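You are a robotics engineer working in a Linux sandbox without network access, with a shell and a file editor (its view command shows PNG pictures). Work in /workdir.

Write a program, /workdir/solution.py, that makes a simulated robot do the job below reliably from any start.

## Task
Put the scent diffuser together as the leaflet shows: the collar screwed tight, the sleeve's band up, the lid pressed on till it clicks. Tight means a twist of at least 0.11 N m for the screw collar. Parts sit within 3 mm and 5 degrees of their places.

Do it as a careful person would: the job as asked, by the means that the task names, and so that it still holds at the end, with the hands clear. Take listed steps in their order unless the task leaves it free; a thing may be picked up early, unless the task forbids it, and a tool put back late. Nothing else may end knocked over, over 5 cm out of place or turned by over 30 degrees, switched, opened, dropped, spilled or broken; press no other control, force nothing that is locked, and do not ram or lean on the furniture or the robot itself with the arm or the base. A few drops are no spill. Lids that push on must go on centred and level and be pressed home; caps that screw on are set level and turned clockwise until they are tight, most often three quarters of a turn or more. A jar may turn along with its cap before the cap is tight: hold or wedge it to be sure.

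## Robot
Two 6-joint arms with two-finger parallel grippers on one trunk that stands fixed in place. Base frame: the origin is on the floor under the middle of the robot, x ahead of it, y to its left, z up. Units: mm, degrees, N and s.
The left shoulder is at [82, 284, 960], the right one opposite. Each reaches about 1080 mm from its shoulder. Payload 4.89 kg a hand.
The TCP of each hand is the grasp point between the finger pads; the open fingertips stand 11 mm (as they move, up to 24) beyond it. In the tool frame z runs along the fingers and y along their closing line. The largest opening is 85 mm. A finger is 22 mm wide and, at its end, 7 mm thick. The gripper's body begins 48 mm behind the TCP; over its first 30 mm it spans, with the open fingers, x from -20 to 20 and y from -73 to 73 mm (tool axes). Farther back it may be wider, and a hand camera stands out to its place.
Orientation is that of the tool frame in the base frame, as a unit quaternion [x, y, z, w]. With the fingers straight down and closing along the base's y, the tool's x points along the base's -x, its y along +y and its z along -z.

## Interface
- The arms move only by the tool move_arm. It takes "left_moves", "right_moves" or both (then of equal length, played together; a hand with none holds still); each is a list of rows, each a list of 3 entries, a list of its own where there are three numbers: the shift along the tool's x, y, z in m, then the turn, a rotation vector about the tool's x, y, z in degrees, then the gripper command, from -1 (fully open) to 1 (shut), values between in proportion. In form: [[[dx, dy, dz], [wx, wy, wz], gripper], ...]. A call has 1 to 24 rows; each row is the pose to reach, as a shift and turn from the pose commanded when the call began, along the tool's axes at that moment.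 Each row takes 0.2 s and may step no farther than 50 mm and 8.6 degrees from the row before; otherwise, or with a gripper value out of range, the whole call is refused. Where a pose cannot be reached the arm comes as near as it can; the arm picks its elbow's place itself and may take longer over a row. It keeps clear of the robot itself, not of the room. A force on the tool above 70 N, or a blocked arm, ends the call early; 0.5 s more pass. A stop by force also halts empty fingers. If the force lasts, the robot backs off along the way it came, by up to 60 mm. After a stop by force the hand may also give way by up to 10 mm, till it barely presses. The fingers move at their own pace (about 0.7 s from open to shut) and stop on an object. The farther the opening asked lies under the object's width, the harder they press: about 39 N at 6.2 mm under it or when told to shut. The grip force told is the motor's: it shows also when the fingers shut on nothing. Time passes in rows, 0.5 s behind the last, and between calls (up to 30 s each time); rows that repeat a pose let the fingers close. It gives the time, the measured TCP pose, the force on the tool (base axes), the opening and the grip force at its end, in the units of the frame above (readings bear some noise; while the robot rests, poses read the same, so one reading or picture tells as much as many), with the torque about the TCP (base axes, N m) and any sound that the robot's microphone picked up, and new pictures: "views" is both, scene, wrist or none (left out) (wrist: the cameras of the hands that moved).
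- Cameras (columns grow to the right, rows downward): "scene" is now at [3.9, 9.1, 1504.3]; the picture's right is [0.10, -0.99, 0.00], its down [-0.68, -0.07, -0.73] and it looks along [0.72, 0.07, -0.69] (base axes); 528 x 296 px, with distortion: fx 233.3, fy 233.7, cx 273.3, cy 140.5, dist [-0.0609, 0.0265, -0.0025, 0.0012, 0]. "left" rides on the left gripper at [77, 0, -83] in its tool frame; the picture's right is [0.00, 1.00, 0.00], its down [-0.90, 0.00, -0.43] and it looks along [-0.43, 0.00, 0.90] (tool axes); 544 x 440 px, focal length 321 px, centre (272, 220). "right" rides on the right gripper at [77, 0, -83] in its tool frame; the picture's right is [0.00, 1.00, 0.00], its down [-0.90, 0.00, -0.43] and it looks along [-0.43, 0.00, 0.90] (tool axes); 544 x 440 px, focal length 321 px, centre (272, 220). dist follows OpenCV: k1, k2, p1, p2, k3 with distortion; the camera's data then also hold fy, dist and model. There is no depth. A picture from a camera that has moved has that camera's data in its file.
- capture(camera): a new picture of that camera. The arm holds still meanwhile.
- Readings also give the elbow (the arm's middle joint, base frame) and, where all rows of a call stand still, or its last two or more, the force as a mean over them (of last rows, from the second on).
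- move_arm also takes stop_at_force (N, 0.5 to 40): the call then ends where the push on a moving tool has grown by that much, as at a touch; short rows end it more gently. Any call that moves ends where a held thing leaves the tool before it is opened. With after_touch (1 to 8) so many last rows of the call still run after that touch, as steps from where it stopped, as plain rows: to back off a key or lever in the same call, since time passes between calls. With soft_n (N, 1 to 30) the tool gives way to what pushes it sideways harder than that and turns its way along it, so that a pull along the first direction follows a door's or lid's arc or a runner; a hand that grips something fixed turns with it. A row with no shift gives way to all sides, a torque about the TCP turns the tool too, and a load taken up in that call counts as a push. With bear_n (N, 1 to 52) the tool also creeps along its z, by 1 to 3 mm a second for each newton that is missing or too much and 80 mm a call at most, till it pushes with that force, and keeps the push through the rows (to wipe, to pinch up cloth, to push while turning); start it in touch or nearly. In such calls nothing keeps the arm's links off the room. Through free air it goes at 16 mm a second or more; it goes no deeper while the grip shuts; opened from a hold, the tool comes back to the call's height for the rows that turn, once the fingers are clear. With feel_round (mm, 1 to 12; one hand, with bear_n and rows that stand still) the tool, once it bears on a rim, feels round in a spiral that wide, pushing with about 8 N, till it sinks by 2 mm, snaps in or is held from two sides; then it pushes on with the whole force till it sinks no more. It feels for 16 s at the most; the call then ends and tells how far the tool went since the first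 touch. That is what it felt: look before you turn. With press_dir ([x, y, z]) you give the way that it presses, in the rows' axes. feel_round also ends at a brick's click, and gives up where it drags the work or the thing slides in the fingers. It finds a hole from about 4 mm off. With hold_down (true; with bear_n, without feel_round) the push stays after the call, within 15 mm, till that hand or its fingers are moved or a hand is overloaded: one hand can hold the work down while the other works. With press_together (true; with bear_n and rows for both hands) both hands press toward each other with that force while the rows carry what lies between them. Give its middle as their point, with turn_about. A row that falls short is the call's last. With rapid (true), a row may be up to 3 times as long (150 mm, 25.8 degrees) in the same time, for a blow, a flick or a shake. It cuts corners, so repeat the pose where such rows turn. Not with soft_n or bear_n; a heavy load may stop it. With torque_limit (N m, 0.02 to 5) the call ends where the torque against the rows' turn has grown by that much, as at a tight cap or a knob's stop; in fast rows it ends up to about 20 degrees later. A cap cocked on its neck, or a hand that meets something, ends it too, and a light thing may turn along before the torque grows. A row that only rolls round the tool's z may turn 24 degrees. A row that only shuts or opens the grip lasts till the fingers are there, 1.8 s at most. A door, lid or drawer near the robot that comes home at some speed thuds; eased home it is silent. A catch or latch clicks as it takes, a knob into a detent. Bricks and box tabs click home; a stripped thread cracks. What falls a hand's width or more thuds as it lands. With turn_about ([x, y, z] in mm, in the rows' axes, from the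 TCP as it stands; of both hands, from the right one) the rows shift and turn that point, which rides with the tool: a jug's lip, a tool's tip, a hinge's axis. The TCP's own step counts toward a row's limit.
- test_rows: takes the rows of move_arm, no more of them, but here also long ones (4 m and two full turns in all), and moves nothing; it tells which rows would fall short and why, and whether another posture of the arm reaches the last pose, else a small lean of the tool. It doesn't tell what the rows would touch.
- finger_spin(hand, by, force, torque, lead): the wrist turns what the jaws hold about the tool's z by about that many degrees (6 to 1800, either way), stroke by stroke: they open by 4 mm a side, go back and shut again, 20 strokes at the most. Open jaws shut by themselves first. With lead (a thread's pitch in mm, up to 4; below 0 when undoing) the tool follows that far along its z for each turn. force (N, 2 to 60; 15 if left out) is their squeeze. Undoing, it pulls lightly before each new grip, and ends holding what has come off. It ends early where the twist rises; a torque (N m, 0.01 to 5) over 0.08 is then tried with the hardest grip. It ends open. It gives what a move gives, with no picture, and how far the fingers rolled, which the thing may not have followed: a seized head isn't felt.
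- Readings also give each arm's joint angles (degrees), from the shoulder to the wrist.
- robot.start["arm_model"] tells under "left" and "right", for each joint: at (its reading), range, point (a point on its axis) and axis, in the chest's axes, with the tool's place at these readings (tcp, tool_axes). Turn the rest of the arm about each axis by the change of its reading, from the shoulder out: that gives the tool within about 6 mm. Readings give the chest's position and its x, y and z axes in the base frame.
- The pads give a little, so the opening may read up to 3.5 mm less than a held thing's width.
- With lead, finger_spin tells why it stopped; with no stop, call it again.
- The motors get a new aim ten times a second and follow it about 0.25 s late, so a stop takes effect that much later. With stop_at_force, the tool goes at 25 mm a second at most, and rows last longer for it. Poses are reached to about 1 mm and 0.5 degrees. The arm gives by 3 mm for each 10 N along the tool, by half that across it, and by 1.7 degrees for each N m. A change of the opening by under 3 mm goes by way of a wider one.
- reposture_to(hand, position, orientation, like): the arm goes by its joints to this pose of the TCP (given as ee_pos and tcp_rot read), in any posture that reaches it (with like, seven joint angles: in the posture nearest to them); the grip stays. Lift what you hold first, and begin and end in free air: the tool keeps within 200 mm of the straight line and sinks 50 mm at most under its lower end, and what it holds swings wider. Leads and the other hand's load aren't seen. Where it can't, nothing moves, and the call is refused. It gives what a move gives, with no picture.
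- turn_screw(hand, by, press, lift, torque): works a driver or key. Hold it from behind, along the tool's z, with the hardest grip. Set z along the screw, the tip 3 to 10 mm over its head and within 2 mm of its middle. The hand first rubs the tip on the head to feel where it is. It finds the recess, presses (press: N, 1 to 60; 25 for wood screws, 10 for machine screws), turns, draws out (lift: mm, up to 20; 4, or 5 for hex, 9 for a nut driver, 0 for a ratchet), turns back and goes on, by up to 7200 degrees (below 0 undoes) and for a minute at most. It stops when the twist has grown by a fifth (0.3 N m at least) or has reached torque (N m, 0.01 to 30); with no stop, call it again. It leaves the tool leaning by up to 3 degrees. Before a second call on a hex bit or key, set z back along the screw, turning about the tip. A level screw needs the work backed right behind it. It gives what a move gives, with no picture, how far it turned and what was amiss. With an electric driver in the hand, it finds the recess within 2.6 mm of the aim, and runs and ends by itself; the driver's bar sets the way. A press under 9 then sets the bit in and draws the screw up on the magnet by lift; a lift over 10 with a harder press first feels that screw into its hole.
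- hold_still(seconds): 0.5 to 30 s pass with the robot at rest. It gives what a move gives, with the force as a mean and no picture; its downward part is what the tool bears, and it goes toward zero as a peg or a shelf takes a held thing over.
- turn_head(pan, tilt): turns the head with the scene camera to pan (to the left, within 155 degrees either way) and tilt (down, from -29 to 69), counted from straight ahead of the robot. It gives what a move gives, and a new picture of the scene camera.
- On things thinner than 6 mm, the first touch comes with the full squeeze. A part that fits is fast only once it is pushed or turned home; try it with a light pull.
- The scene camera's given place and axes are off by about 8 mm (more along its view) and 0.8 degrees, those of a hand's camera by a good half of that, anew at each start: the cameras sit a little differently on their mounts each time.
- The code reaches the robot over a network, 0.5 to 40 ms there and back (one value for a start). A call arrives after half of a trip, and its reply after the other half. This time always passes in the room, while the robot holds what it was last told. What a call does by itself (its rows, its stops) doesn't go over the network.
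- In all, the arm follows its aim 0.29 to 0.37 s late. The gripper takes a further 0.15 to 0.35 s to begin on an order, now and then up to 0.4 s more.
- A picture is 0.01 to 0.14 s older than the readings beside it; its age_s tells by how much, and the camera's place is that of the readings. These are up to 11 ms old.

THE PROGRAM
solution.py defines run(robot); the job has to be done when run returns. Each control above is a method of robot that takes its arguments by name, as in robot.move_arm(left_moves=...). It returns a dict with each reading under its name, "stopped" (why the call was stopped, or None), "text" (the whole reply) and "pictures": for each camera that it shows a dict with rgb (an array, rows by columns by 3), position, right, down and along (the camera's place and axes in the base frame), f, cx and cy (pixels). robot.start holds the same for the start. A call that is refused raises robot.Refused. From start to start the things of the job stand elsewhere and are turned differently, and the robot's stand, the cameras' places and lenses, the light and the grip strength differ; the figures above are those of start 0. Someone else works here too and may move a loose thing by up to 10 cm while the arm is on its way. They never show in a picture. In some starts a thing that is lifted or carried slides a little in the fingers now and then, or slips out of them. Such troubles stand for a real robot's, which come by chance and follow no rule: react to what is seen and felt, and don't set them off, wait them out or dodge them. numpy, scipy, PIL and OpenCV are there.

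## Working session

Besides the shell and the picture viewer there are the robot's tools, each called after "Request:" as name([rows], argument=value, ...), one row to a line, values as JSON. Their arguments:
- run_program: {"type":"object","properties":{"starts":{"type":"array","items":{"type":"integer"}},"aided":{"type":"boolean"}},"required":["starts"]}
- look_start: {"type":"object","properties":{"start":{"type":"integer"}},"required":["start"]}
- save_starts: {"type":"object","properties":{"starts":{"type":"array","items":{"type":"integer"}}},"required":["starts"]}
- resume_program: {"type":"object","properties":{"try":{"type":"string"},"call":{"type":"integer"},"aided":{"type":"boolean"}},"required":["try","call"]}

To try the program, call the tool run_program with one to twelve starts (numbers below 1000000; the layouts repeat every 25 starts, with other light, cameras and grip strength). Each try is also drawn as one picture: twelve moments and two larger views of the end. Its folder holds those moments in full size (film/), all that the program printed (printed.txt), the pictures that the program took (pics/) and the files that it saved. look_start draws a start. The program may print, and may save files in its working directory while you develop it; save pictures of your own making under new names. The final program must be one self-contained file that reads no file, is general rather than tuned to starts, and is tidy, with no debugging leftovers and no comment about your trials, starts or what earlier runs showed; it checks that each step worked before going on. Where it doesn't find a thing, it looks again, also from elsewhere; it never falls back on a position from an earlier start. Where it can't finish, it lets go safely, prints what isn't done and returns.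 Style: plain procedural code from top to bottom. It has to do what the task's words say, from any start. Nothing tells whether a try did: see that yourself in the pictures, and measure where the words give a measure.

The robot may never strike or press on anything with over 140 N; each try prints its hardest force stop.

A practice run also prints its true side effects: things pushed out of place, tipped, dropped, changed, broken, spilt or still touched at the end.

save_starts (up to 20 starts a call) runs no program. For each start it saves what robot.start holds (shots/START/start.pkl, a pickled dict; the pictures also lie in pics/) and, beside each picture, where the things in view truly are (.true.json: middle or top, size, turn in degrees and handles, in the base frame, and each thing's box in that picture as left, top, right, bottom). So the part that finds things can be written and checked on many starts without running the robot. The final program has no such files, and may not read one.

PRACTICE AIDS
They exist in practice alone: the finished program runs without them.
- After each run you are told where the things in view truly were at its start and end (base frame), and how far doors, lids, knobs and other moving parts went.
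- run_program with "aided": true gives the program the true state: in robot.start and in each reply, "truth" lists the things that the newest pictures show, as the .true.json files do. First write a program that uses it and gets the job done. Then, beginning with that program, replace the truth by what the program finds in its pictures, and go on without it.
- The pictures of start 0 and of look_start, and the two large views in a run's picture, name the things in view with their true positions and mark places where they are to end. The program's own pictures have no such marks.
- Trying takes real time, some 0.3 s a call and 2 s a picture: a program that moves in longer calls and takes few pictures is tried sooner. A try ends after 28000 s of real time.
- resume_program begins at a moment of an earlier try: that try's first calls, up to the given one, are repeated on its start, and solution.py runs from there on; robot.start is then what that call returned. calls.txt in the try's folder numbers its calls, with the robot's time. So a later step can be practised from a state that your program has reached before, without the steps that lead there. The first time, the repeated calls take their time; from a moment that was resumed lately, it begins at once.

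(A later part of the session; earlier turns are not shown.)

```bash
cd /workdir && cat src/f_job.py
```

```text
# ---------------------------------------------------------------- planning how to hold a part

def grasp_at(job, name, pose, heading, tilt):
    """The tool pose that holds a part with the fingers as low on it as its seat allows."""
    axes = hand_axes(heading, tilt)
    along = -axes[:, 2] @ pose[:3, 2]
    height = FINGER_FLOOR[name] + 8 * abs(along) + 11 * np.sqrt(max(1 - along ** 2, 0))
    point = outward(pose, UP * (height if along > -0.1 else min(height, height_of(name) - height)))
    point[2] = max(point[2], job.table + 2.5 + 8 * abs(axes[2, 2]) + 11 * abs(axes[2, 0]))
    return pose_of(point - axes[:, 2] * (fingertip(WIDTH[name]) - 8), axes)


def grasp_headings(name, pose):
    """The headings from which a part can be taken. The light nozzle turns into line as the fingers close."""
    if lies(pose):
        return bearing(pose[:, 2]) + np.add.outer((0, 180), range(-30, 31, 15) if name == 'nozzle' else 0).ravel()
    return bearing(pose[:, 0]) + np.arange(0, 360, 90 if name == 'flask' else 15)


def centred(grasp):
    """A part's pose in the tool frame once the fingers have squared it up between them."""
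    y, z = np.array([0.0, 1.0, 0.0]), unit(grasp[:3, 2] * [1, 0, 1])
    along = -grasp[:3, 3] @ grasp[:3, 2]
    return pose_of((grasp[:3, 3] + along * (grasp[:3, 2] - z)) * [1, 0, 1], np.c_[np.cross(y, z), y, z])


def ways_to_take(job, name, pose):
    """The ways in which either hand can take hold of a part in this pose, the handiest first."""
    angles = list(product(grasp_headings(name, pose), range(-70, 46, 5)))
    tools = np.array([grasp_at(job, name, pose, *pair) for pair in angles])
    ways = []
    for hand in SIDE:
        costs = effort(job, hand, tools, WIDTH[name] + 20, scene(job, **{name: pose}), [name])
        costs += 100 * abs(tools[:, :3, 1] @ pose[:3, 2]) + 6 * (hand != job.active)
        ways += [SimpleNamespace(cost=cost, hand=hand, heading=heading, tilt=tilt, tool=tool,
                                 grasp=centred(np.linalg.inv(tool) @ pose))
                 for cost, (heading, tilt), tool in zip(costs, angles, tools) if np.isfinite(cost)]
    return sorted(ways, key=lambda way: way.cost)


def equivalents(name, poses):
    """All the poses of a part that are as good as these, because they differ by a turn about its axis."""
    turns = [pose_of(rotation=turn('z', angle)) for angle in range(0, 360, 90 if name == 'flask' else 15)]
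    return np.array([pose @ one for pose in poses for one in turns])


def entry_height(job, name):
    """How far over its seat a part just clears what is already mounted."""
    return max(HOME.get(other, 0) + height_of(other) for other in ['base', *job.mounted]) - SEAT[name]


def placing_effort(job, hand, name, places, rise, start):
    """How awkward it is to go from the start to each of the tool poses in which a part is set down."""
    cost = np.full(len(places), np.inf)
    fit = (places[:, 2, 2] < -0.15) & (abs(places[:, 2, 1]) < 0.3)
    if fit.any():
        fit[fit] = reachable(job, hand, shifted(places[fit], UP * rise))
    if fit.any():
        swing = abs(posture(hand, places[fit]).roll - posture(hand, start).roll)
        cost[fit] = effort(job, hand, places[fit], WIDTH[name] + 14, without(scene(job), name), ['base', *job.mounted])
        cost[fit] += swing / 15 + 100 * abs(places[fit, 2, 1])
    return cost


def plan_transfer(job, name, ways, goal, rise):
    """The best of these ways to take a part for setting it down in the goal pose, with its whole cost, or None."""
    best, goals = None, equivalents(name, [goal])
    for way in ways:
        if best and way.cost > best.cost:
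            break
        lift = max((goal - way.tool @ way.grasp)[2, 3], 0) + rise
        cost = way.cost + placing_effort(job, way.hand, name, goals @ np.linalg.inv(way.grasp), rise, way.tool).min()
        if cost < (best.cost if best else np.inf) and reachable(job, way.hand, shifted(way.tool, UP * lift)):
            best = SimpleNamespace(**{**vars(way), 'cost': cost})
    return best


def plan_mounting(job, name, pose):
    rise = entry_height(job, name) + RISE[name]
    return plan_transfer(job, name, ways_to_take(job, name, pose), seat_of(job, name), rise)


def room_around(job, name, points):
    """How far the points lie from the edge of the bare table and from all things but this one."""
    others = without(scene(job), name)
    return np.min([room_at(job, points)] + [distance_to(other, pose, points) for other, pose in others.items()], 0)


def roomy_spots(job, name):
    """Spots of the table, well apart from each other, where a part can be set down. The roomiest come first."""
    points = np.insert(grid_points(job)[::3, ::3].reshape(-1, 2), 2, job.table + 10, axis=1)
    room = room_around(job, name, points)
    merit = np.minimum(room, 110) - np.hypot(points[:, 0] - 620, points[:, 1]) / 10
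    merit[room < height_of(name) / 2 + 25] = -np.inf
    spots = []
    while len(spots) < 6 and np.isfinite(merit).any():
        spots.append(points[merit.argmax()] - UP * 10)
        merit[np.linalg.norm(points - spots[-1], axis=1) < 50] = -np.inf
    return spots


def rests_at(name, spot):
    """The poses in which a part can be left at a spot of the table."""
    tilts = [96] if name == 'nozzle' else [0, 90]
    return [shifted(resting(name, tilt, heading), spot)
            for tilt in tilts for heading in range(0, 360 if tilt else 90, 30)]


def plan_stopover(job, name):
    """For a part that no grasp takes to its seat: how to get it to a place from which one will, and that place."""
    ways, options = ways_to_take(job, name, job.things[name]), []
    for spot in roomy_spots(job, name):
        for rest in rests_at(name, spot):
            first = plan_transfer(job, name, ways, rest, RISE[name])
            if first:
                second = plan_mounting(job, name, rest)
                options.append((first.cost + (second.cost if second else 1000), first, rest))
        if any(cost < 350 for cost, _, _ in options):
            break
    return min(options, key=lambda option: option[0])[1:] if options else None


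# ---------------------------------------------------------------- picking and placing

HOVER = 70  # how far back along its fingers the hand stops for a last look


def confirm(job, views, name):
    """Measures a part anew before it is taken, and checks that the tall things have kept their places."""
    pose = measure(job, views, name, 6)
    if pose is None:
        job.doubted.append((name, job.things[name]))
        raise Setback(f'the {name} is not where it was')
    job.things[name] = pose
    for other in job.things:
        watched = views[-1:] if other == name else views if height_of(other) > 60 else []
        if job.setbacks < 3 and gone(job, watched, other):
            raise Setback(f'the {other} is not where it was')
    if name in BODY:
        swapped = fit_nearby(job, views, name, flipped(name, pose), 1.5)
        if support(job, views, name, swapped) > support(job, views, name, pose) + 0.02:
            job.doubted.append((name, pose))
            raise Setback(f'the {name} lies the other way round')


def pick_up(job, name, plan):
    """Takes hold of a part after a close look at it."""
    hand, heading, tilt = plan.hand, plan.heading, plan.tilt
    job.focus = middle_of(name, job.things[name])
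    views = close_views(job, hand, job.focus, 90, 2)
    confirm(job, views, name)
    grasp = grasp_at(job, name, job.things[name], heading, tilt)
    travel(job, hand, shifted(grasp, -HOVER * grasp[:3, 2]), WIDTH[name] + 20)
    confirm(job, views + [snapshot(job, hand)], name)
    pose = job.things[name]
    if name == 'flask' or lies(pose):
        heading = min(grasp_headings(name, pose), key=lambda other: abs(wrapped(other - heading)))
    grasp = grasp_at(job, name, pose, heading, tilt)
    if feel_to(job, hand, shifted(grasp, -6 * grasp[:3, 2]), 4.5) or feel_to(job, hand, grasp, 2):
        if np.linalg.norm((here(job, hand) - grasp)[:3, 3]) > 3:
            raise Setback(f'the hand met something on its way to the {name}')
    align(job, hand, grasp)
    if abs(set_fingers(job, hand, 0) - WIDTH[name]) > 3:
        raise Setback(f'the fingers did not close on the {name} as they should')
    job.held, job.grasp = name, centred(np.linalg.inv(here(job, hand)) @ job.things.pop(name))
    job.doubted, job.sounds = [], ''


def follow_slide(job, view):
    """Measures how the part now sits in the fingers. Tells whether it has slid."""
    name, axes, old = job.held, view.tool[:3, :3], view.tool @ job.grasp
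    wide, near, across = np.arange(-18, 18.1, 1), np.arange(-2, 2.1, 0.5), [-0.8, 0, 0.8]
    kept = best_nudge(job, [view], name, old, [near[2:-2], across, near[2:-2], [0], [0], [0]], axes)
    tried = [best_nudge(job, [view], name, shifted(old, -UP * drop), [wide, across, wide, [0], [0], [0]], axes)
             for drop in range(4, RISE[name] - 5, 17)]
    tried = [best_nudge(job, [view], name, pose, [near, across, near, [0], [0], [0]], axes) for pose in tried]
    new = max(tried, key=lambda pose: support(job, [view], name, pose))
    slid = support(job, [view], name, new) > support(job, [view], name, kept) + 0.07
    if slid:
        job.grasp = centred(np.linalg.inv(view.tool) @ refine(job, [view], name, new, [3, 0.5, 3, 0, 0, 0], axes))
        view.load = load_points(job)
    return slid


def carry(job, hand, goals, rise):
    """Brings the held part to a little above the handiest of the goals and gives that one."""
    places = equivalents(job.held, goals) @ np.linalg.inv(job.grasp)
    costs = placing_effort(job, hand, job.held, places, rise, here(job, hand))
    if np.isinf(costs).all():
        raise Setback(f'the {job.held} cannot be brought to its place')
    travel(job, hand, shifted(places[costs.argmin()], UP * rise))
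    return places[costs.argmin()] @ job.grasp


def target_of(job, name):
    """Where a part is to be set. The nozzle and the collar follow the flask's neck."""
    seat = seat_of(job, name)
    if name in ('nozzle', 'collar'):
        seat[:2, 3] = outward(scene(job)['flask'], UP * height_of('flask'))[:2]
    return seat


def lower(job, hand, name, goal):
    """One go at lowering the held part into its seat from above it. Tells whether it got there."""
    place = goal @ np.linalg.inv(job.grasp)
    mouth = shifted(place, UP * (MOUTH[name] + 4))
    align(job, hand, shifted(place, UP * (here(job, hand) - place)[2, 3]))
    touched = feel_to(job, hand, mouth, 3.5)
    if follow_slide(job, snapshot(job, hand)):
        return False
    if not touched:
        align(job, hand, mouth)
        if MOUTH[name] < 25 or not feel_to(job, hand, shifted(place, UP * 8), 2.5):
            feel_to(job, hand, shifted(place, UP * -6), 1.3)
    for options in ({}, {'feel_round': 3}):
        if (here(job, hand) - place)[2, 3] > 2:
            play(job, hand, [job.aim[hand]] * 6, bear_n=7, press_dir=downward(job, hand), **options)
            if (here(job, hand) - place)[2, 3] < 3.5:
                break
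    return abs((here(job, hand) - place)[2, 3]) < 3.5


def base_shifted(job, view):
    """Tells whether a view past the held part shows that the base is off its known place."""
    base = measure(job, [view], 'base', 3)
    if base is None:
        return in_sight(job, [view], 'base')
    return np.linalg.norm((base - job.things['base'])[:2, 3]) > 1.5


def insert(job, hand, name):
    """Carries the held part to its seat and sets it in, beginning again from above where that fails."""
    failures, remeasured = 0, False
    for _ in range(9):
        goal = carry(job, hand, [target_of(job, name)], entry_height(job, name) + RISE[name])
        view = snapshot(job, hand)
        if abs(view.gap - WIDTH[name]) > 3:
            raise Setback(f'the {name} has slipped and hangs askew')
        if follow_slide(job, view):
            continue
        if not remeasured and base_shifted(job, view):
            remeasured = True
            if not measure_base(job, hand) and gone(job, [view], 'base'):
                raise Setback('the base is not where it was')
            continue
        if lower(job, hand, name, goal):
            return
        failures, remeasured = failures + 1, False
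        if failures == 3:
            break
    raise Setback(f'the {name} does not go in')


def let_go(job, hand):
    """Opens the fingers and draws the hand back along them."""
    if job.held:
        job.things[job.held] = here(job, hand) @ job.grasp
    job.held = None
    set_fingers(job, hand, min(job.reply[hand + '_finger_gap'] + 14, 85))
    glide(job, hand, shifted(job.aim[hand], -HOVER * job.aim[hand][:3, 2]), pace=20)


def set_down(job, hand, goals):
    """Leaves the held part at rest in one of these poses."""
    goal = carry(job, hand, goals, RISE[job.held] + (MOUTH['nozzle'] if job.held == 'nozzle' else 0))
    follow_slide(job, snapshot(job, hand))
    place = goal @ np.linalg.inv(job.grasp)
    align(job, hand, shifted(place, UP * (here(job, hand) - place)[2, 3]))
    if not feel_to(job, hand, shifted(place, UP * 6), 3):
        feel_to(job, hand, shifted(place, UP * -12), 1.3, force=3)
    let_go(job, hand)


def touch_top(job, hand, name):
    """Sets the shut fingertips down on top of a part."""
    pose = scene(job)[name]
    top = np.r_[middle_of(name, pose)[:2], outward(pose, outline(name, UP)[:, :3])[:, 2].max()]
    choices = [(hand_axes(heading, tilt), [11 * np.sign(tilt), 0, fingertip(0)])
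               for heading, tilt in product(range(-180, 180, 15), range(0, 46, 5))]
    poses = np.array([pose_of(top - axes @ tip, axes) for axes, tip in choices])
    costs = effort(job, hand, poses, 0, scene(job), [name], back=30)
    costs[~reachable(job, hand, shifted(poses, UP * 20))] = np.inf
    if np.isinf(costs).all():
        raise Setback(f'the hand cannot get at the {name}')
    above = shifted(poses[costs.argmin()], UP * 20)
    travel(job, hand, above, 0)
    set_fingers(job, hand, 0)
    align(job, hand, above)
    if not feel_to(job, hand, shifted(above, UP * -30), 1.5, force=3):
        raise Setback(f'the fingers did not meet the {name}')


def drag_clear(job, name):
    """Draws a part that the fingers cannot get round to a handier place, with the fingertips on top of it."""
    pose = job.things[name]
    hand = min(SIDE, key=lambda hand: np.linalg.norm(pose[:2, 3] - SHOULDER[hand]))
    points = outward(pose, outline(name, UP)[:, :3])
    rolls = lies(pose) and name != 'flask'
    angles = bearing(pose[:, 2]) + np.arange(0, 360, 180 if rolls else 15)
    best_merit, path = -np.inf, None
    for angle in angles:
        shifts = np.outer(np.arange(0, 89, 4), turn('z', angle)[:, 0])
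        room = room_around(job, name, points + shifts[:, None]).min(1)
        far = np.linalg.norm((middle_of(name, pose) + shifts)[:, :2] - SHOULDER[hand], axis=1)
        merit = np.minimum(room, 35) + 3 * np.minimum.accumulate(room) - np.maximum(far - 850, 0) / 2
        if merit[5:].max() > best_merit:
            best_merit, path = merit[5:].max(), shifts[:6 + merit[5:].argmax()]
    use(job, hand)
    touch_top(job, hand, name)
    play(job, hand, [shifted(job.aim[hand], shift) for shift in [path[0], *path]], bear_n=4,
         press_dir=downward(job, hand))
    glide(job, hand, shifted(job.aim[hand], UP * 40), pace=10)
    job.focus = job.things.pop(name)[:3, 3]


def sits(job, name, pose, heights=SEAT):
    """Tells whether a part in this pose is centred and level on the base, and at least as deep as the heights say."""
    miss = middle_of(name, pose) - middle_of(name, seat_of(job, name, heights))
    return np.hypot(*miss[:2]) < 3 and HOME[name] - heights[name] - 3 < miss[2] < 3 and lean(pose) < 5


def check_seat(job, hand, name, heights=SEAT):
    """Looks whether a part sits as it should and notes it as mounted if so."""
    views = inspect(job, hand)
    near = np.arange(-3, 3.1, 1)
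    pose = best_nudge(job, views, name, seat_of(job, name), [near, near, np.arange(-8, 9, 1), [0], [0], [0]])
    pose = refine(job, views, name, pose, [2, 2, 2, 1, 1, 2])
    if support(job, views, name, pose) < SURE - 0.06 or not sits(job, name, pose, heights):
        raise Setback(f'the {name} does not sit as it should')
    job.things.pop(name, None)
    job.mounted[name] = np.linalg.inv(job.things['base']) @ pose


def mount(job, name):
    """Takes a part from wherever it is and sets it on its seat."""
    for _ in range(5):
        if name not in job.things or 'base' not in job.things:
            seek(job, name)
        if sits(job, name, job.things[name]):
            return check_seat(job, job.active, name)
        plan = plan_mounting(job, name, job.things[name])
        if plan:
            break
        stopover = plan_stopover(job, name)
        if stopover:
            plan, rest = stopover
            pick_up(job, name, plan)
            set_down(job, plan.hand, [rest])
        else:
            drag_clear(job, name)
    else:
        raise Setback(f'no hand can bring the {name} to its place')
    if job.measured_by != plan.hand:
        inspect(job, plan.hand)
    pick_up(job, name, plan)
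    insert(job, plan.hand, name)
    if name == 'lid':
        press_till_click(job, plan.hand, (12, 17, 22))
    let_go(job, plan.hand)
    check_seat(job, plan.hand, name)


# ---------------------------------------------------------------- screwing and pressing

TIGHT = 0.11  # N m


def plan_strokes(job, collar):
    """The hand, tilt, first heading and sweep that turn the collar best."""
    headings = np.arange(360, -360, -10)
    best = None
    for hand, tilt in product(SIDE, range(0, 41, 4)):
        poses = np.array([grasp_at(job, 'collar', collar, heading, tilt) for heading in headings])
        free = np.isfinite(effort(job, hand, poses, 42, scene(job), job.mounted, back=45))
        for first in np.flatnonzero(free[:36]):
            sweep = 10 * (np.argmin(np.r_[free[first:first + 19], False]) - 1)
            roll = abs(posture(hand, poses[first + sweep // 20]).roll)
            cost = 2 * tilt - sweep / 4 + roll / 20 + 5 * (hand != job.active)
            if sweep >= 40 and (best is None or cost < best[0]):
                best = cost, hand, tilt, headings[first], sweep
    if best is None:
        raise Setback('no hand can turn the collar')
    return best[1:]


def turn_collar(job, hand, collar, sweep, rate, twist):
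    """Turns the collar clockwise, pressing down so that the base stays put. Tells whether it stood the twist."""
    poses = [spun('collar', collar, -angle) @ np.linalg.inv(collar) @ job.aim[hand]
             for angle in np.linspace(0, sweep, int(np.ceil(sweep / rate)) + 1)[1:]]
    reply = play(job, hand, poses, bear_n=8, press_dir=downward(job, hand), torque_limit=twist)
    return 'torque' in str(reply['stopped'])


def tighten(job):
    """Screws the collar down stroke by stroke till it is tight."""
    if job.measured_by is None:
        check_seat(job, job.active, 'collar')
    hand, tilt, heading, sweep = plan_strokes(job, scene(job)['collar'])
    if job.measured_by != hand:
        check_seat(job, hand, 'collar')
    collar = pose_of(scene(job)['collar'][:3, 3])
    grasp = grasp_at(job, 'collar', collar, heading, tilt)
    travel(job, hand, shifted(grasp, -45 * grasp[:3, 2]), 42)
    if feel_to(job, hand, grasp, 4):
        raise Setback('the hand met something on its way to the collar')
    snug, firm = False, TIGHT + 0.09
    for _ in range(1800 // sweep):
        align(job, hand, grasp)
        if abs(set_fingers(job, hand, 0) - WIDTH['collar']) > 3:
            raise Setback('the fingers did not close on the collar as they should')
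        if not snug:
            snug = turn_collar(job, hand, collar, sweep, 8, TIGHT)
        elif turn_collar(job, hand, collar, min(sweep, 46), 2, firm):
            break
        else:
            snug, firm = False, max(firm - 0.02, TIGHT + 0.03)
        lowest = grasp_at(job, 'collar', seat_of(job, 'collar', HOME), heading, tilt)[2, 3]
        grasp[2, 3] = max(here(job, hand)[2, 3], lowest)
        set_fingers(job, hand, 42)
        glide(job, hand, grasp)
    else:
        raise Setback('the collar does not get tight')
    let_go(job, hand)
    check_seat(job, hand, 'collar', HOME)


def clicked(job):
    """Tells whether the lid has been heard to snap in, and not to pop out again."""
    return job.sounds.rfind('snap') > job.sounds.rfind('pop')


def press_till_click(job, hand, forces):
    for force in forces:
        if not clicked(job):
            play(job, hand, [job.aim[hand]] * 8, bear_n=force, press_dir=downward(job, hand))


def press_lid(job):
    """Unless the lid has clicked already, presses on its knob with the shut fingertips till it does."""
    if clicked(job):
        return
    hand = job.active
    if job.measured_by != hand:
        check_seat(job, hand, 'lid')
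    touch_top(job, hand, 'lid')
    press_till_click(job, hand, (24, 32, 42))
    glide(job, hand, shifted(job.aim[hand], UP * 40), pace=15)
    if not clicked(job):
        raise Setback('the lid has not clicked')
    check_seat(job, hand, 'lid', HOME)


# ---------------------------------------------------------------- the job

def free_hand(job):
    """Gets the working hand empty and clear. What it holds is first set down."""
    hand, name = job.active, job.held
    if name:
        rests = [rest for spot in roomy_spots(job, name) for rest in rests_at(name, spot)]
        if name == 'nozzle' and 'block' in job.things:
            rests.append(shifted(job.things['block'], UP * NOZZLE_IN_BLOCK))
        if succeeds(job, set_down, hand, rests):
            return
    if job.held:
        feel_to(job, hand, shifted(job.aim[hand], UP * (job.table - here(job, hand)[2, 3])), 3)
    let_go(job, hand)


def succeeds(job, step, *arguments):
    try:
        step(job, *arguments)
    except (Setback, job.robot.Refused) as setback:
        print('Setback:', setback)
        return False
    return True


def persevere(job, step, *parts):
    """Tries a step till it works. After a setback the hand is freed and the part and the base are looked at anew."""
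    for job.setbacks in range(8):
        if succeeds(job, step, *parts):
            return True
        succeeds(job, free_hand)
        job.measured_by = None
        for name in parts:
            job.things.pop(name, None)
    return False


def run(robot):
    aim = {hand: tool_pose(robot.start, hand) for hand in SIDE}
    job = SimpleNamespace(
        robot=robot, reply=robot.start, aim=aim, gap={hand: 85 for hand in SIDE}, active=None, sounds='', setbacks=0,
        mount={hand: np.eye(4) for hand in SIDE}, mount_weight={}, tint={}, level={}, measured_by=None,
        table=np.mean([pose[2, 3] for pose in aim.values()]) - 300, room=np.zeros((CELLS, CELLS)),
        things={}, mounted={}, doubted=[], held=None, grasp=None)
    steps = [('find the parts', get_bearings), ('set the flask in', mount, 'flask'),
             ('set the nozzle in', mount, 'nozzle'), ('set the collar on', mount, 'collar'),
             ('screw the collar tight', tighten), ('set the sleeve on', mount, 'sleeve'),
             ('set the lid on', mount, 'lid'), ('press the lid home', press_lid)]
    while steps and persevere(job, *steps[0][1:]):
        steps.pop(0)
    succeeds(job, park, job.active)
    print('Not done: ' + ', '.join(step[0] for step in steps) if steps else 'The diffuser is put together.')
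```

```bash
cd /workdir && cat src/e_look.py && cat dev/t_arm.py && cat dev/build.sh && cat dev/ev.sh && ls . tries 2>/dev/null | head -80
```

```text
# ---------------------------------------------------------------- looking

SEARCH_ORDER = ['base', 'block', 'sleeve', 'flask', 'collar', 'lid', 'nozzle']
OVERVIEW = [(-70, 0, 480), (-35, 22, 500), (-10, -12, 480), (15, 22, 500), (50, 0, 480)]  # heading, tilt, distance


def aimed_at(point, heading, tilt, distance):
    """The tool pose from which the hand's camera looks at a point."""
    axes = hand_axes(heading, tilt)
    return pose_of(point - distance * hand_axes(heading, tilt + CAMERA_SLANT)[:, 2] - axes @ CAMERA_PLACE, axes)


def survey(job, hand, spot):
    """Pictures of the table around a spot, from several sides."""
    use(job, hand)
    views = []
    for heading, tilt, distance in OVERVIEW:
        pose = aimed_at([*spot[:2], job.table], heading * SIDE[hand], tilt, distance)
        pose[:2, 3] = np.clip(pose[:2, 3], [380, -320], [900, 320])
        while not reachable(job, hand, pose) and pose[0, 3] > 380:
            pose = shifted(pose, [-15, 0, 0])
        if reachable(job, hand, pose):
            travel(job, hand, pose)
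            views.append(snapshot(job, hand))
    return views


def close_views(job, hand, point, sweep, count):
    """Pictures of a point from nearby, from headings that are spread over the sweep where the arm allows."""
    use(job, hand)
    middle = bearing(point[:2] - SHOULDER[hand])
    choices = np.array(list(product(middle + np.arange(-120, 121, 10), (0, 10, 20, 30, 40), (190, 220, 260, 310))))
    poses = np.array([aimed_at(point, *choice) for choice in choices])
    cost = effort(job, hand, poses, 85, scene(job), back=0) + choices[:, 2] / 5
    room, height, _ = hand_clearances(job, poses, load_balls(job, hand), scene(job))
    cost[(room < 20) | (height < 110) | (poses[:, 2, 3] < point[2] + 50)] = np.inf
    if np.isinf(cost).all():
        raise Setback('the camera cannot get near enough')
    direction = np.sign(wrapped(middle - bearing(-here(job, hand)[:, 0]))) or 1
    views = []
    for heading in middle + direction * np.linspace(-sweep / 2, sweep / 2, count):
        travel(job, hand, poses[np.argmin(cost + abs(choices[:, 0] - heading))])
        views.append(snapshot(job, hand))
    return views


def measure(job, views, name, play):
    """A thing's pose as these views show it near its known place, or None if it is not there."""
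    pose = fit_nearby(job, views, name, job.things[name], play)
    return pose if support(job, views, name, pose) > SURE else None


def in_sight(job, views, name):
    return sum(len(visible_edges(job, view, name, job.things[name])[0]) for view in views) > 70


def gone(job, views, name):
    """Tells whether these views look onto a thing's known place and show that it is no longer there."""
    pose = job.things[name]
    points = outward(pose, outline(name, UP)[:, :3])
    views = [view for view in views if sample(clear_of_fingers(job, view), project(job, view, points)).mean() > 0.6]
    return in_sight(job, views, name) and support(job, views, name, fit_nearby(job, views, name, pose, 3)) < 0.42


def take_stock(job, views):
    """Follows the things that have shifted, forgets those that have left and searches for all that are missing."""
    for name in list(job.things):
        pose = measure(job, views, name, 9)
        if pose is not None:
            job.things[name] = pose
        elif gone(job, views, name):
            del job.things[name]
    for name in SEARCH_ORDER:
        if name not in [*job.things, *job.mounted]:
            pose = search(job, views, name)
            if pose is not None:
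                job.things[name] = pose
    job.measured_by = None


def seek(job, name):
    """Finds a thing and the base, looking again from further places as long as one of them does not show."""
    first, second = job.active, OTHER[job.active]
    left, right = (job.spot + [60, 210 * side, 0] for side in (1, -1))
    for hand, spot in [(first, job.focus), (second, job.focus), (second, job.spot), (second, left), (second, right),
                       (first, right), (first, left), (first, job.spot - [170, 0, 0])]:
        take_stock(job, survey(job, hand, spot))
        if name in job.things and 'base' in job.things:
            return
    raise Setback(f'the {name if "base" in job.things else "base"} was not found')


def get_bearings(job):
    """Surveys the table with both hands, finds the things and calibrates both cameras."""
    head = job.robot.start['pictures']['scene']
    views = {}
    for hand in SIDE:
        job.spot = head['position'] + np.multiply(head['along'], (job.table - head['position'][2]) / head['along'][2])
        job.corner = job.spot[:2] - CELL * CELLS / 2
        views[hand] = survey(job, hand, job.spot + job.setbacks * np.array([25, 25 * SIDE[hand], 0]))
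        calibrate(job, hand, views[hand])
        job.tint[hand] = table_tint(views[hand])
        job.table = table_height(job, views[hand])
    job.things, job.focus = {}, job.spot
    take_stock(job, views['left'] + views['right'])
    map_table(job, views['left'] + views['right'])
    if 'base' not in job.things:
        seek(job, 'base')
    for hand in ('right', 'left'):
        nearest = min(job.things, key=lambda name: np.linalg.norm(job.things[name][:2, 3] - [60, 420 * SIDE[hand]]))
        point = (2 * middle_of('base', job.things['base']) + middle_of(nearest, job.things[nearest])) / 3
        calibrate_on_parts(job, hand, views[hand] + close_views(job, hand, point, 180, 4))
        job.level[hand] = job.things['base'][2, 3]


def measure_base(job, hand):
    """Measures the base from nearby with this hand's camera. Gives the pictures, or None if they do not show it."""
    base = job.things['base']
    base[2, 3] = job.level[hand]
    top = max(HOME.get(name, 0) + height_of(name) for name in ['base', *job.mounted])
    views = close_views(job, hand, outward(base, UP * (top / 2 + 10)), 80, 2)
    pose = measure(job, views, 'base', 7.5)
    if pose is None:
        return None
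    job.things['base'], job.measured_by = pose, hand
    return views


def inspect(job, hand):
    """Close pictures of the base, which is sought anew if it has left its place."""
    for _ in range(2):
        if 'base' not in job.things:
            seek(job, 'base')
        views = measure_base(job, hand)
        if views:
            return views
        job.focus = job.things.pop('base')[:3, 3]
    raise Setback('the base cannot be measured')
exec(open('dev/common.py').read());exec(open('dev/fk.py').read())
for run in sorted(glob.glob('runs/'+sys.argv[1]+'*')):
    if not os.path.exists(run+'/calls.pkl'): continue
    calls,_=pickle.load(open(run+'/calls.pkl','rb'));b=None;out=[]
    for i,(n,k,r,st) in enumerate(calls,1):
        for t in r.get('truth') or []:
            if t['name']=='small spray bottle':
                if b is None: b0=t
                elif t['centre']!=b['centre']: print('  moved by call',i,t['centre'])
                b=t
    if b is None: continue
    for i,(n,k,r,st) in enumerate(calls,1):
        h='left' if 'left_moves' in k else 'right';P=fk(h,r[h+'_joint angles']);T=tool_pose(r,h)
        pts={'P4':P[4],'P5':P[5],'mid':(P[3]+P[4])/2,'W':T[:3,3]-242*T[:3,2],'cam':outward(T,[80,0,-93])}
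        for m,p in pts.items():
            dz=max(p[2]-b0['foot_top_z'][1],0);d=np.hypot(max(np.hypot(*(p[:2]-b0['centre'][:2]))-45,0),dz);out.append((round(d),i,m,p.round(),T[:3,3].round()))
    o=min(out,key=lambda o:o[0]);print(run[5:],b0['centre'],b0['foot_top_z'],b0['size'],o)
cd /workdir; if [ "$1" = final ]; then cat src/[a-y]_*.py > solution.py; else cat src/[a-z]_*.py > solution.py; fi; python3 -m pyflakes solution.py 2>/dev/null; python3 -c "import ast;ast.parse(open('solution.py').read())"; wc -l solution.py
#!/bin/sh
for d in runs/$1*; do echo "== $d"; grep -E "${2:-!!|PRINT|Traceback|Error|turn_collar|snap|thud|left the}" $d/log.txt | cut -c1-${3:-190}; done
.:
dev
pics
runs
shots
solution.py
src
start0
```

```bash
cd /workdir && cat src/b_vision.py src/c_find.py
```

```text
# ---------------------------------------------------------------- pictures

def make_view(reply, hand):
    """A hand camera's picture with all that is needed to measure in it."""
    picture = reply['pictures'][hand]
    u, _, v = np.linalg.svd(np.array([picture['right'], picture['down'], picture['along']]).T)
    rgb = picture['rgb'].astype(np.float32)
    tone = cv2.GaussianBlur(rgb, (0, 0), 0.6) / (cv2.GaussianBlur(rgb.mean(2), (0, 0), 8)[..., None] + 15)
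    dx, dy = (cv2.Sobel(tone, cv2.CV_32F, a, 1 - a, scale=1 / 8) for a in (1, 0))
    slopes = np.dstack([(dx * dx).mean(2), 2 * (dx * dy).mean(2), (dy * dy).mean(2)])
    return SimpleNamespace(hand=hand, given=pose_of(picture['position'], u @ v), f=picture['f'],
                           centre=np.array([picture['cx'], picture['cy']]), rgb=picture['rgb'], tone=tone,
                           slopes=cv2.GaussianBlur(slopes, (0, 0), 0.8), tool=tool_pose(reply, hand),
                           gap=reply[hand + '_finger_gap'], load=None)


def tool_pose(reply, hand):
    return pose_of(reply[hand + '_ee_pos'], Rotation.from_quat(reply[hand + '_tcp_rot']).as_matrix())


def camera_of(job, view):
    return view.given @ job.mount[view.hand]


def project(job, view, points):
    seen = inward(camera_of(job, view), points)
    return seen[..., :2] / np.maximum(seen[..., 2:], 1) * view.f + view.centre


def rays(view, camera, pixels):
    return unit(np.insert((pixels - view.centre) / view.f, 2, 1, axis=-1) @ camera[:3, :3].T)


def sample(image, pixels):
    """The image's values between its pixels; zero outside it."""
    shape = pixels.shape[:-1] + image.shape[2:]
    if not pixels.size:
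        return np.zeros(shape)
    where = pixels.reshape(len(pixels), -1, 2).astype(np.float32)
    return cv2.remap(image, where, None, cv2.INTER_LINEAR).reshape(shape)


def clear_of_fingers(job, view, with_load=True):
    """One where the picture shows the room and zero where it shows the gripper or its load."""
    half, tip = view.gap / 2, fingertip(view.gap)
    pad = [(11, half, tip), (11, half + 7, tip), (11, half, tip - 38), (11, half + 14, tip - 38)]
    link = [(12, half, tip - 38), (12, half + 16, tip - 34), (16, 14, -85), (16, 73, -85), (16, half + 33, -52)]
    hulls = [np.vstack([np.multiply(piece, (1, side, 1)), np.multiply(piece, (-1, side, 1))])
             for piece, side in product((pad, link), (1, -1))]
    mask = np.ones(view.rgb.shape[:2], np.float32)
    for corners in hulls + ([view.load] if with_load and view.load is not None else []):
        pixels = project(job, view, outward(view.tool, corners))
        cv2.fillConvexPoly(mask, cv2.convexHull(pixels.astype(np.int32)), 0)
    return cv2.erode(mask, np.ones((5, 5)), borderValue=0)


def feature_pairs(views):
    """Spots that two pictures have in common, for every pair of pictures."""
    sift = cv2.SIFT_create(contrastThreshold=0.01, enable_precise_upscale=True)
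    spots = [sift.detectAndCompute(cv2.cvtColor(view.rgb, cv2.COLOR_RGB2GRAY), None) for view in views]
    pairs = []
    for (a, (keys_a, marks_a)), (b, (keys_b, marks_b)) in combinations(zip(views, spots), 2):
        if min(len(keys_a), len(keys_b)) < 5 or np.linalg.norm((a.given - b.given)[:3, 3]) < 30:
            continue
        at_a, at_b = cv2.KeyPoint_convert(keys_a), cv2.KeyPoint_convert(keys_b)
        possible = abs(ray_miss(np.eye(4), a, b, at_a[:, None], at_b[None])) < 9
        nearest = cv2.BFMatcher().knnMatch(marks_a, marks_b, k=2, mask=possible.astype(np.uint8), compactResult=True)
        both = np.array([(at_a[two[0].queryIdx], at_b[two[0].trainIdx]) for two in nearest if len(two) == 2
                         and two[0].distance < min(0.65 * two[1].distance, 250) and keys_a[two[0].queryIdx].size < 8])
        if len(both) >= 3:
            pairs.append((a, b, *both[np.linalg.norm(both[:, 0] - both[:, 1], axis=1) > 4].transpose(1, 0, 2)))
    return pairs


def ray_miss(mount, a, b, pixels_a, pixels_b):
    """By how many pixels the rays to a spot in two views miss each other."""
    first, second = a.given @ mount, b.given @ mount
    baseline = unit((second - first)[:3, 3])
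    ray_a, ray_b = rays(a, first, pixels_a), rays(b, second, pixels_b)
    across_a, across_b = np.cross(baseline, ray_a), np.cross(baseline, ray_b)
    return a.f * (across_a * ray_b).sum(-1) / np.sqrt((across_a ** 2).sum(-1) + (across_b ** 2).sum(-1))


def calibrate(job, hand, views):
    """Finds how a hand's camera really sits on its mount, from the spots that its pictures have in common."""
    pairs = feature_pairs(views)
    spread, step = np.array([4, 4, 6, 0.5, 0.5, 0.5]), np.zeros(6)

    def misses(step, scale):
        softened = [np.arctan(ray_miss(nudge(step), *pair) / scale) * scale / 0.6 for pair in pairs]
        return np.concatenate(softened + [step / spread])

    for scale in (3, 1.5, 0.7):
        fit = least_squares(misses, step, x_scale=spread, args=(scale,))
        step = fit.x
    job.mount[hand] = nudge(step)
    job.mount_weight[hand] = fit.jac.T @ fit.jac / 4 + np.diag(spread ** -2.0)


# ---------------------------------------------------------------- fitting shapes to edges

def visible_edges(job, view, name, pose):
    """The edge points of a thing that this view shows, and the edges' normals in the picture."""
    eye = camera_of(job, view)[:3, 3]
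    edges = outline(name, inward(pose, eye))
    points, tangents = outward(pose, edges[:, :3]), edges[:, 3:] @ pose[:3, :3].T
    pixels = project(job, view, points)
    along = project(job, view, points + tangents) - pixels
    shown = sample(clear_of_fingers(job, view, name != job.held), pixels) > 0.99
    sight = points[:, None] + unit(eye - points)[:, None] * np.arange(2, 130, 1.6)[:, None]
    for other, where in scene(job, **{name: pose}).items():
        if np.linalg.norm((where - pose)[:3, 3]) < 200:
            shown[shown] = distance_to(other, where, sight[shown]).min(1, initial=1) > -0.4
    return points[shown], unit(along[shown, ::-1] * [-1, 1])


def edge_strength(job, view, points, normals):
    """From zero to one: how clear an edge the picture has at these points, across these normals."""
    slopes = sample(view.slopes, project(job, view, points))
    nx, ny = normals.T
    across = slopes[..., 0] * nx * nx + slopes[..., 1] * nx * ny + slopes[..., 2] * ny * ny
    contrast = np.maximum(2 * across - slopes[..., 0] - slopes[..., 2], 0)
    return contrast / (contrast + 0.03 ** 2)


def edge_offsets(job, view, points, normals, reach):
    """How far along its normal the picture's edge lies from each point, and how much that counts."""
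    steps = np.arange(-reach - 1, reach + 1.01, 0.5)
    profile = sample(view.tone, project(job, view, points)[:, None] + normals[:, None] * steps[:, None])
    slope = np.sqrt(((profile[:, 2:] - profile[:, :-2]) ** 2).mean(2))
    before, here, after = slope[:, :-2], slope[:, 1:-1], slope[:, 2:]
    peaks = here * (here > before) * (here >= after) * np.exp(-(steps[2:-2] / reach) ** 2)
    best = np.arange(len(points)), peaks.argmax(1)
    between = 0.25 * (before - after)[best] / np.minimum((before + after - 2 * here)[best], -1e-6)
    weight = (peaks[best] > 0) * here[best] ** 2 / (here[best] ** 2 + 0.06 ** 2)
    return steps[2:-2][best[1]] + np.clip(between, -0.5, 0.5), weight


def edge_equations(job, view, name, pose, pivot, reach):
    """Weighted linear equations for a nudge of the thing about the pivot and of the camera on its mount."""
    points, normals = visible_edges(job, view, name, pose)
    offsets, weight = edge_offsets(job, view, points, normals, reach)
    camera = camera_of(job, view)
    seen = inward(camera, points)
    pull = view.f / seen[:, 2:] * np.c_[normals, -(normals * seen[:, :2]).sum(1) / seen[:, 2]]
    pull_there = pull @ camera[:3, :3].T @ pivot[:3, :3]
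    rows = np.c_[pull_there, np.radians(np.cross(inward(pivot, points), pull_there)),
                 -pull, -np.radians(np.cross(seen, pull)), offsets]
    return rows * np.sqrt(weight / (1 + (3 * offsets / reach) ** 2))[:, None]


def refine(job, views, name, pose, freedom, axes=np.eye(3)):
    """Draws a pose onto the pictures' edges; freedom tells how far it may shift and turn about the axes."""
    total, stiffness = np.zeros(6), np.diag(np.maximum(freedom, 1e-3) ** -2.0)
    for reach in (3, 2.5, 2, 1.5, 1.5):
        pivot = pose_of(middle_of(name, pose), axes)
        rows = np.vstack([edge_equations(job, view, name, pose, pivot, reach) for view in views])
        step = np.linalg.solve(rows[:, :6].T @ rows[:, :6] + stiffness, rows[:, :6].T @ rows[:, 12] - stiffness @ total)
        total += step
        pose = pivot @ nudge(step) @ np.linalg.inv(pivot) @ pose
    return pose


def best_nudge(job, views, name, pose, choices, axes=np.eye(3)):
    """Tries all combinations of the choices for the six ways to move and gives the pose that fits best."""
    steps = np.array(list(product(*choices)), float)
    turns = Rotation.from_rotvec(steps[:, 3:], degrees=True).as_matrix()
    pivot = pose_of(middle_of(name, pose), axes)
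    score = np.zeros(len(steps))
    for view in views:
        points, normals = visible_edges(job, view, name, pose)
        moved = inward(pivot, points) @ turns.transpose(0, 2, 1) + steps[:, None, :3]
        score += edge_strength(job, view, outward(pivot, moved), normals).sum(1)
    return pivot @ nudge(steps[score.argmax()]) @ np.linalg.inv(pivot) @ pose


def support(job, views, name, pose):
    """The share of a thing's edges that the pictures bear out."""
    found = np.concatenate([edge_strength(job, view, *visible_edges(job, view, name, pose)) for view in views])
    return found.sum() / (len(found) + 10)


def calibrate_on_parts(job, hand, views):
    """Fits a camera's mount and the places of the standing things to its pictures, all together."""
    things = job.things
    size = 6 * len(things) + 6
    drift = np.zeros(size)
    prior = np.diag(np.tile([0.01, 0.01, 0.01, 1e6, 1e6, 0.01], len(things) + 1))
    prior[-6:, -6:] = job.mount_weight[hand]
    for reach in (5, 4, 3, 2, 1.5, 1.5):
        normal, target = prior.copy(), -prior @ drift
        pivots = [pose_of(middle_of(name, pose)) for name, pose in things.items()]
        for (k, name), view in product(enumerate(things), views):
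            rows = edge_equations(job, view, name, things[name], pivots[k], reach)
            columns = np.r_[6 * k:6 * k + 6, size - 6:size]
            normal[np.ix_(columns, columns)] += rows[:, :12].T @ rows[:, :12]
            target[columns] += rows[:, :12].T @ rows[:, 12]
        steps = np.linalg.solve(normal, target)
        drift += steps
        for name, pivot, step in zip(things, pivots, steps.reshape(-1, 6)):
            things[name] = pivot @ nudge(step) @ np.linalg.inv(pivot) @ things[name]
        job.mount[hand] = job.mount[hand] @ nudge(steps[-6:])


# ---------------------------------------------------------------- finding things

# Colours as ranges of log(red / green), log(green / blue), their difference and log(brightness),
# each counted from the table's own.
COLOURS = {
    'table': [(-0.045, 0.045), (-0.06, 0.06), (-1, 1), (-1.0, 0.5)],
    'wood': [(0.055, 0.24), (0.02, 0.38), (-0.16, 0.07), (-1.3, 0.5)],
    'red': [(0.0, 1.5), (-0.3, 0.6), (0.08, 1.5), (-3, -0.25)],
    'brass': [(-0.15, 0.3), (0.15, 1.5), (-1.5, -0.19), (-1.6, 1.5)],
    'white': [(-0.24, -0.03), (-0.3, -0.035), (-0.12, 0.15), (-1.0, 1.5)],
}
# The leans at which each thing can rest on the table.
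LEANS = {'base': [0], 'block': [0], 'flask': [0, 90], 'nozzle': [0, 96], 'collar': [0, 180, 90],
         'sleeve': [0, 180, 90], 'lid': [0, 180, 155, 90]}
NOZZLE_IN_BLOCK = 7  # height of the nozzle's foot over the table
SURE = 0.56  # the share of its edges that must show for a thing to count as seen
CELL, CELLS, LEVELS = 4, 240, 40  # the grid in which things are sought


def tints(view):
    logs = np.log(cv2.GaussianBlur(view.rgb.astype(np.float32), (0, 0), 1) + 8)
    red, blue = logs[..., 0] - logs[..., 1], logs[..., 1] - logs[..., 2]
    return np.dstack([red, blue, red - blue, logs.mean(2)])


def table_tint(views):
    """The commonest warm colour in these pictures, which is the table's."""
    pixels = np.vstack([tints(view)[::3, ::3].reshape(-1, 4) for view in views])
    pixels = pixels[(pixels[:, 0] + pixels[:, 1] > 0.15) & (pixels[:, 3] > 3.6)]
    counts, reds, blues = np.histogram2d(pixels[:, 0], pixels[:, 1], 60, [(-0.15, 0.45), (-0.1, 0.5)])
    i, j = np.unravel_index(cv2.GaussianBlur(counts, (0, 0), 2).argmax(), counts.shape)
    return np.median(pixels[np.hypot(pixels[:, 0] - reds[i], pixels[:, 1] - blues[j]) < 0.05], 0)


def colour_mask(job, view, colour):
    low, high = np.transpose(COLOURS[colour])
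    tint = tints(view) - job.tint[view.hand]
    return ((tint > low) & (tint < high)).all(2).astype(np.float32)


def from_above(job, view, image, height):
    """An image laid onto the grid as if all that it shows lay at this height."""
    lens = np.array([[view.f, 0, view.centre[0]], [0, view.f, view.centre[1]], [0, 0, 1]])
    matrix = lens @ np.linalg.inv(camera_of(job, view))[:3]
    plane = np.c_[matrix[:, :2] * CELL, matrix @ [*job.corner, height, 1]]
    ahead = plane[2, 0] * np.arange(CELLS) + plane[2, 1] * np.arange(CELLS)[:, None] + plane[2, 2] > 1
    laid = cv2.warpPerspective(image, plane, (CELLS, CELLS), flags=cv2.INTER_LINEAR | cv2.WARP_INVERSE_MAP)
    return ahead[..., None] * np.atleast_3d(laid)


def table_height(job, views):
    """The height at which the grain of the table lies alike in all views."""
    grains = []
    for view in views:
        grain = cv2.GaussianBlur(view.tone.mean(2), (0, 0), 1.2) - cv2.GaussianBlur(view.tone.mean(2), (0, 0), 4)
        bare = cv2.erode(colour_mask(job, view, 'table') * clear_of_fingers(job, view), np.ones((3, 3)))
        grains.append(np.clip(grain, -0.02, 0.02) * bare)
    heights, likeness = job.table + np.arange(-130, 130, 2), []
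    for height in heights:
        laid = np.array([from_above(job, view, grain, height) for view, grain in zip(views, grains)])
        likeness.append((laid.sum(0) ** 2).sum() / ((laid ** 2).sum() + 1e-9))
    if max(likeness) < 1.9:
        raise Setback('the pictures of the table do not agree')
    return heights[np.argmax(likeness)]


def colour_votes(job, views, colour, levels):
    """For each cell of the grid: how many views show it in this colour, and how many show it at all."""
    votes = np.zeros((levels, CELLS, CELLS, 2), np.float32)
    for view in views:
        clear = clear_of_fingers(job, view)
        image = np.dstack([colour_mask(job, view, colour) * clear, clear])
        for level in range(levels):
            votes[level] += from_above(job, view, image, job.table + level * CELL)
    return votes[..., 0], votes[..., 1]


def bare_table(job, views):
    shown, seen = (votes[0] for votes in colour_votes(job, views, 'table', 1))
    return (shown > 0.9) & (shown > 0.3 * seen)


def grid_points(job):
    return job.corner + CELL * np.dstack(np.meshgrid(np.arange(CELLS), np.arange(CELLS)))


def map_table(job, views):
    """Notes for each cell how far it lies from anything that is neither bare table nor a known thing."""
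    bare = bare_table(job, views)
    points = np.dstack([grid_points(job), np.full((CELLS, CELLS), job.table + 3)])
    for name, pose in job.things.items():
        bare |= distance_to(name, pose, points) < 22
    bare = cv2.morphologyEx(bare.astype(np.uint8), cv2.MORPH_CLOSE, np.ones((5, 5)))
    job.room = CELL * cv2.distanceTransform(bare, cv2.DIST_L2, 5)


def room_at(job, points):
    i, j = np.moveaxis(np.clip((points[..., :2] - job.corner) / CELL + 0.5, 0, CELLS - 1).astype(int), -1, 0)
    return job.room[j, i]


def resting(name, tilt, heading):
    """The pose in which a thing rests at this lean with its middle over the origin."""
    pose = pose_of(rotation=turn('yz', tilt, heading))
    lowest = outward(pose, outline(name, UP)[:, :3])[:, 2].min() if tilt else -NOZZLE_IN_BLOCK * (name == 'nozzle')
    return shifted(pose, [*-middle_of(name, pose)[:2], -lowest])


def stencil(name, tilt):
    """Points within the pieces that have a thing's main colour, and points in a shell around the thing.

    Upright glass mirrors the table; it shows its colour only when it lies."""
    points = np.random.default_rng(0).uniform([-64, -64, -12], [64, 64, 108], (200000, 3))
    x, y, z = points.T
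    inside, gap = False, np.inf
    for form, half, bottom, top, colour in SHAPES[name]:
        if colour and half > 3:
            beyond = np.maximum(np.hypot(x, y) - half, np.maximum(bottom - z, z - top))
            inside |= (beyond < -1) & (colour == SHAPES[name][0][4] or colour == 'glass' and tilt > 0)
            gap = np.minimum(gap, beyond - 0.2 * half * (form == 'square'))
    return points[inside][:100], points[(gap > 5) & (gap < 11)][:180]


def colour_share(job, views, name):
    """For each cell of the grid: from zero to one, how well the views agree that it has a thing's main colour."""
    shown, seen = colour_votes(job, views, SHAPES[name][0][4], LEVELS)
    return (shown / (seen + 0.3)) ** 3


def vacancy(job, views, name):
    """For each cell of the grid: from zero to one, whether a thing could have its middle there."""
    ground = (bare_table(job, views) | (job.room > 0)).astype(np.float32)
    vacant = np.minimum(2 * cv2.GaussianBlur(ground, (0, 0), 45 / CELL), 1)
    for other, pose in job.things.items():
        if {name, other} != {'block', 'nozzle'}:
            reach = 55 if other == 'base' else 22
            vacant *= np.linalg.norm(grid_points(job) - middle_of(other, pose)[:2], axis=2) > reach
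    return vacant * (np.linalg.norm(abs(grid_points(job)) - SHOULDER['left'], axis=2) < 1000)


def resting_poses(job, views, name, tilt):
    """Poses of a thing at rest on the table at this lean that fit the colours in the views, each with a score."""
    share = np.pad(colour_share(job, views, name), [(0, 0), (20, 20), (20, 20)])
    poses = [resting(name, tilt, heading) for heading in (range(0, 360, 20) if tilt % 180 else [0])]
    points, spots, scores = stencil(name, tilt), grid_points(job).reshape(-1, 2), []
    for pose in poses:
        cells = [np.rint(outward(pose, group) / CELL).astype(int) + [20, 20, 0] for group in points]
        inside, around = (np.mean([share[k, j:j + CELLS, i:i + CELLS] for i, j, k in group if k >= 0], 0)
                          for group in cells)
        scores.append((inside - around).ravel())
    scores = np.array(scores) * vacancy(job, views, name).ravel()
    found = []
    for _ in range(3):
        peak = scores.max(0)
        near = np.linalg.norm(spots - spots[peak.argmax()], axis=1) < (48 if tilt % 180 else 36)
        for pose, layer in zip(poses, scores * near):
            if layer.max() > max(0.1, peak.max() / 2):
                found.append((layer.max(), shifted(pose, [*spots[layer.argmax()], job.table])))
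        scores[:, near] = -1
    return found


def fit_nearby(job, views, name, pose, play):
    """The pose within this play of a thing at rest that fits the pictures best."""
    shifts = np.arange(-play, play + 0.1, 1.5)
    lying = lies(pose)
    square = any(form == 'square' for form, *_ in SHAPES[name])
    angles = (-8, 0, 8) if lying else range(-45, 45, 9) if square and play > 6 else [0]
    tried = [best_nudge(job, views, name, spun(name, pose, angle), [shifts, shifts, [0], [0], [0], [0]])
             for angle in angles]
    pose = max(tried, key=lambda one: support(job, views, name, one))
    return refine(job, views, name, pose, [5, 5, 0 if name == 'base' else 2, 3 * lying, 3 * lying, 10])


def rated(job, views, name, pose, score):
    """A pose with its colour score, the share of its edges that show and its merit from both.

    The share is cut where the pose lies within another thing or has failed a close look before."""
    points = outward(pose, outline(name, UP)[:, :3])
    clashes = sum((distance_to(other, where, points) < -4).mean() > 0.1
                  for other, where in without(job.things, name).items())
    doubts = sum(other == name and np.linalg.norm((where - pose)[:3, 3]) < 12 and where[:3, 2] @ pose[:3, 2] > 0.9
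                 for other, where in job.doubted)
    share = support(job, views, name, pose) - clashes - 0.07 * doubts
    return SimpleNamespace(pose=pose, score=score, share=share, merit=share + score / 3 + 0.02 * (lean(pose) < 5))


def special_poses(job, name):
    """Where a thing may be other than on the table: in its block, or on its seat."""
    poses = []
    if name == 'nozzle' and 'block' in job.things:
        poses.append(shifted(job.things['block'], UP * NOZZLE_IN_BLOCK))
    if name == ORDER[min(len(job.mounted), 4)] and 'base' in job.things:
        poses.append(seat_of(job, name))
    return [(0.3, pose) for pose in poses]


def search(job, views, name):
    """Where a thing is according to these views, or None."""
    fits = []
    for tilt in LEANS[name]:
        if tilt % 180 and any(fit.share > SURE + 0.1 for fit in fits):
            break
        for score, pose in resting_poses(job, views, name, tilt) + ([] if tilt else special_poses(job, name)):
            fits.append(rated(job, views, name, fit_nearby(job, views, name, pose, 9), score))
    for fit in sorted(fits, key=lambda fit: -fit.merit)[:3 * (name in BODY)]:
        fits.append(rated(job, views, name, fit_nearby(job, views, name, flipped(name, fit.pose), 3), fit.score))
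    fits = [fit for fit in fits if fit.share > SURE - 0.04]
    return max(fits, key=lambda fit: fit.merit).pose if fits else None
```

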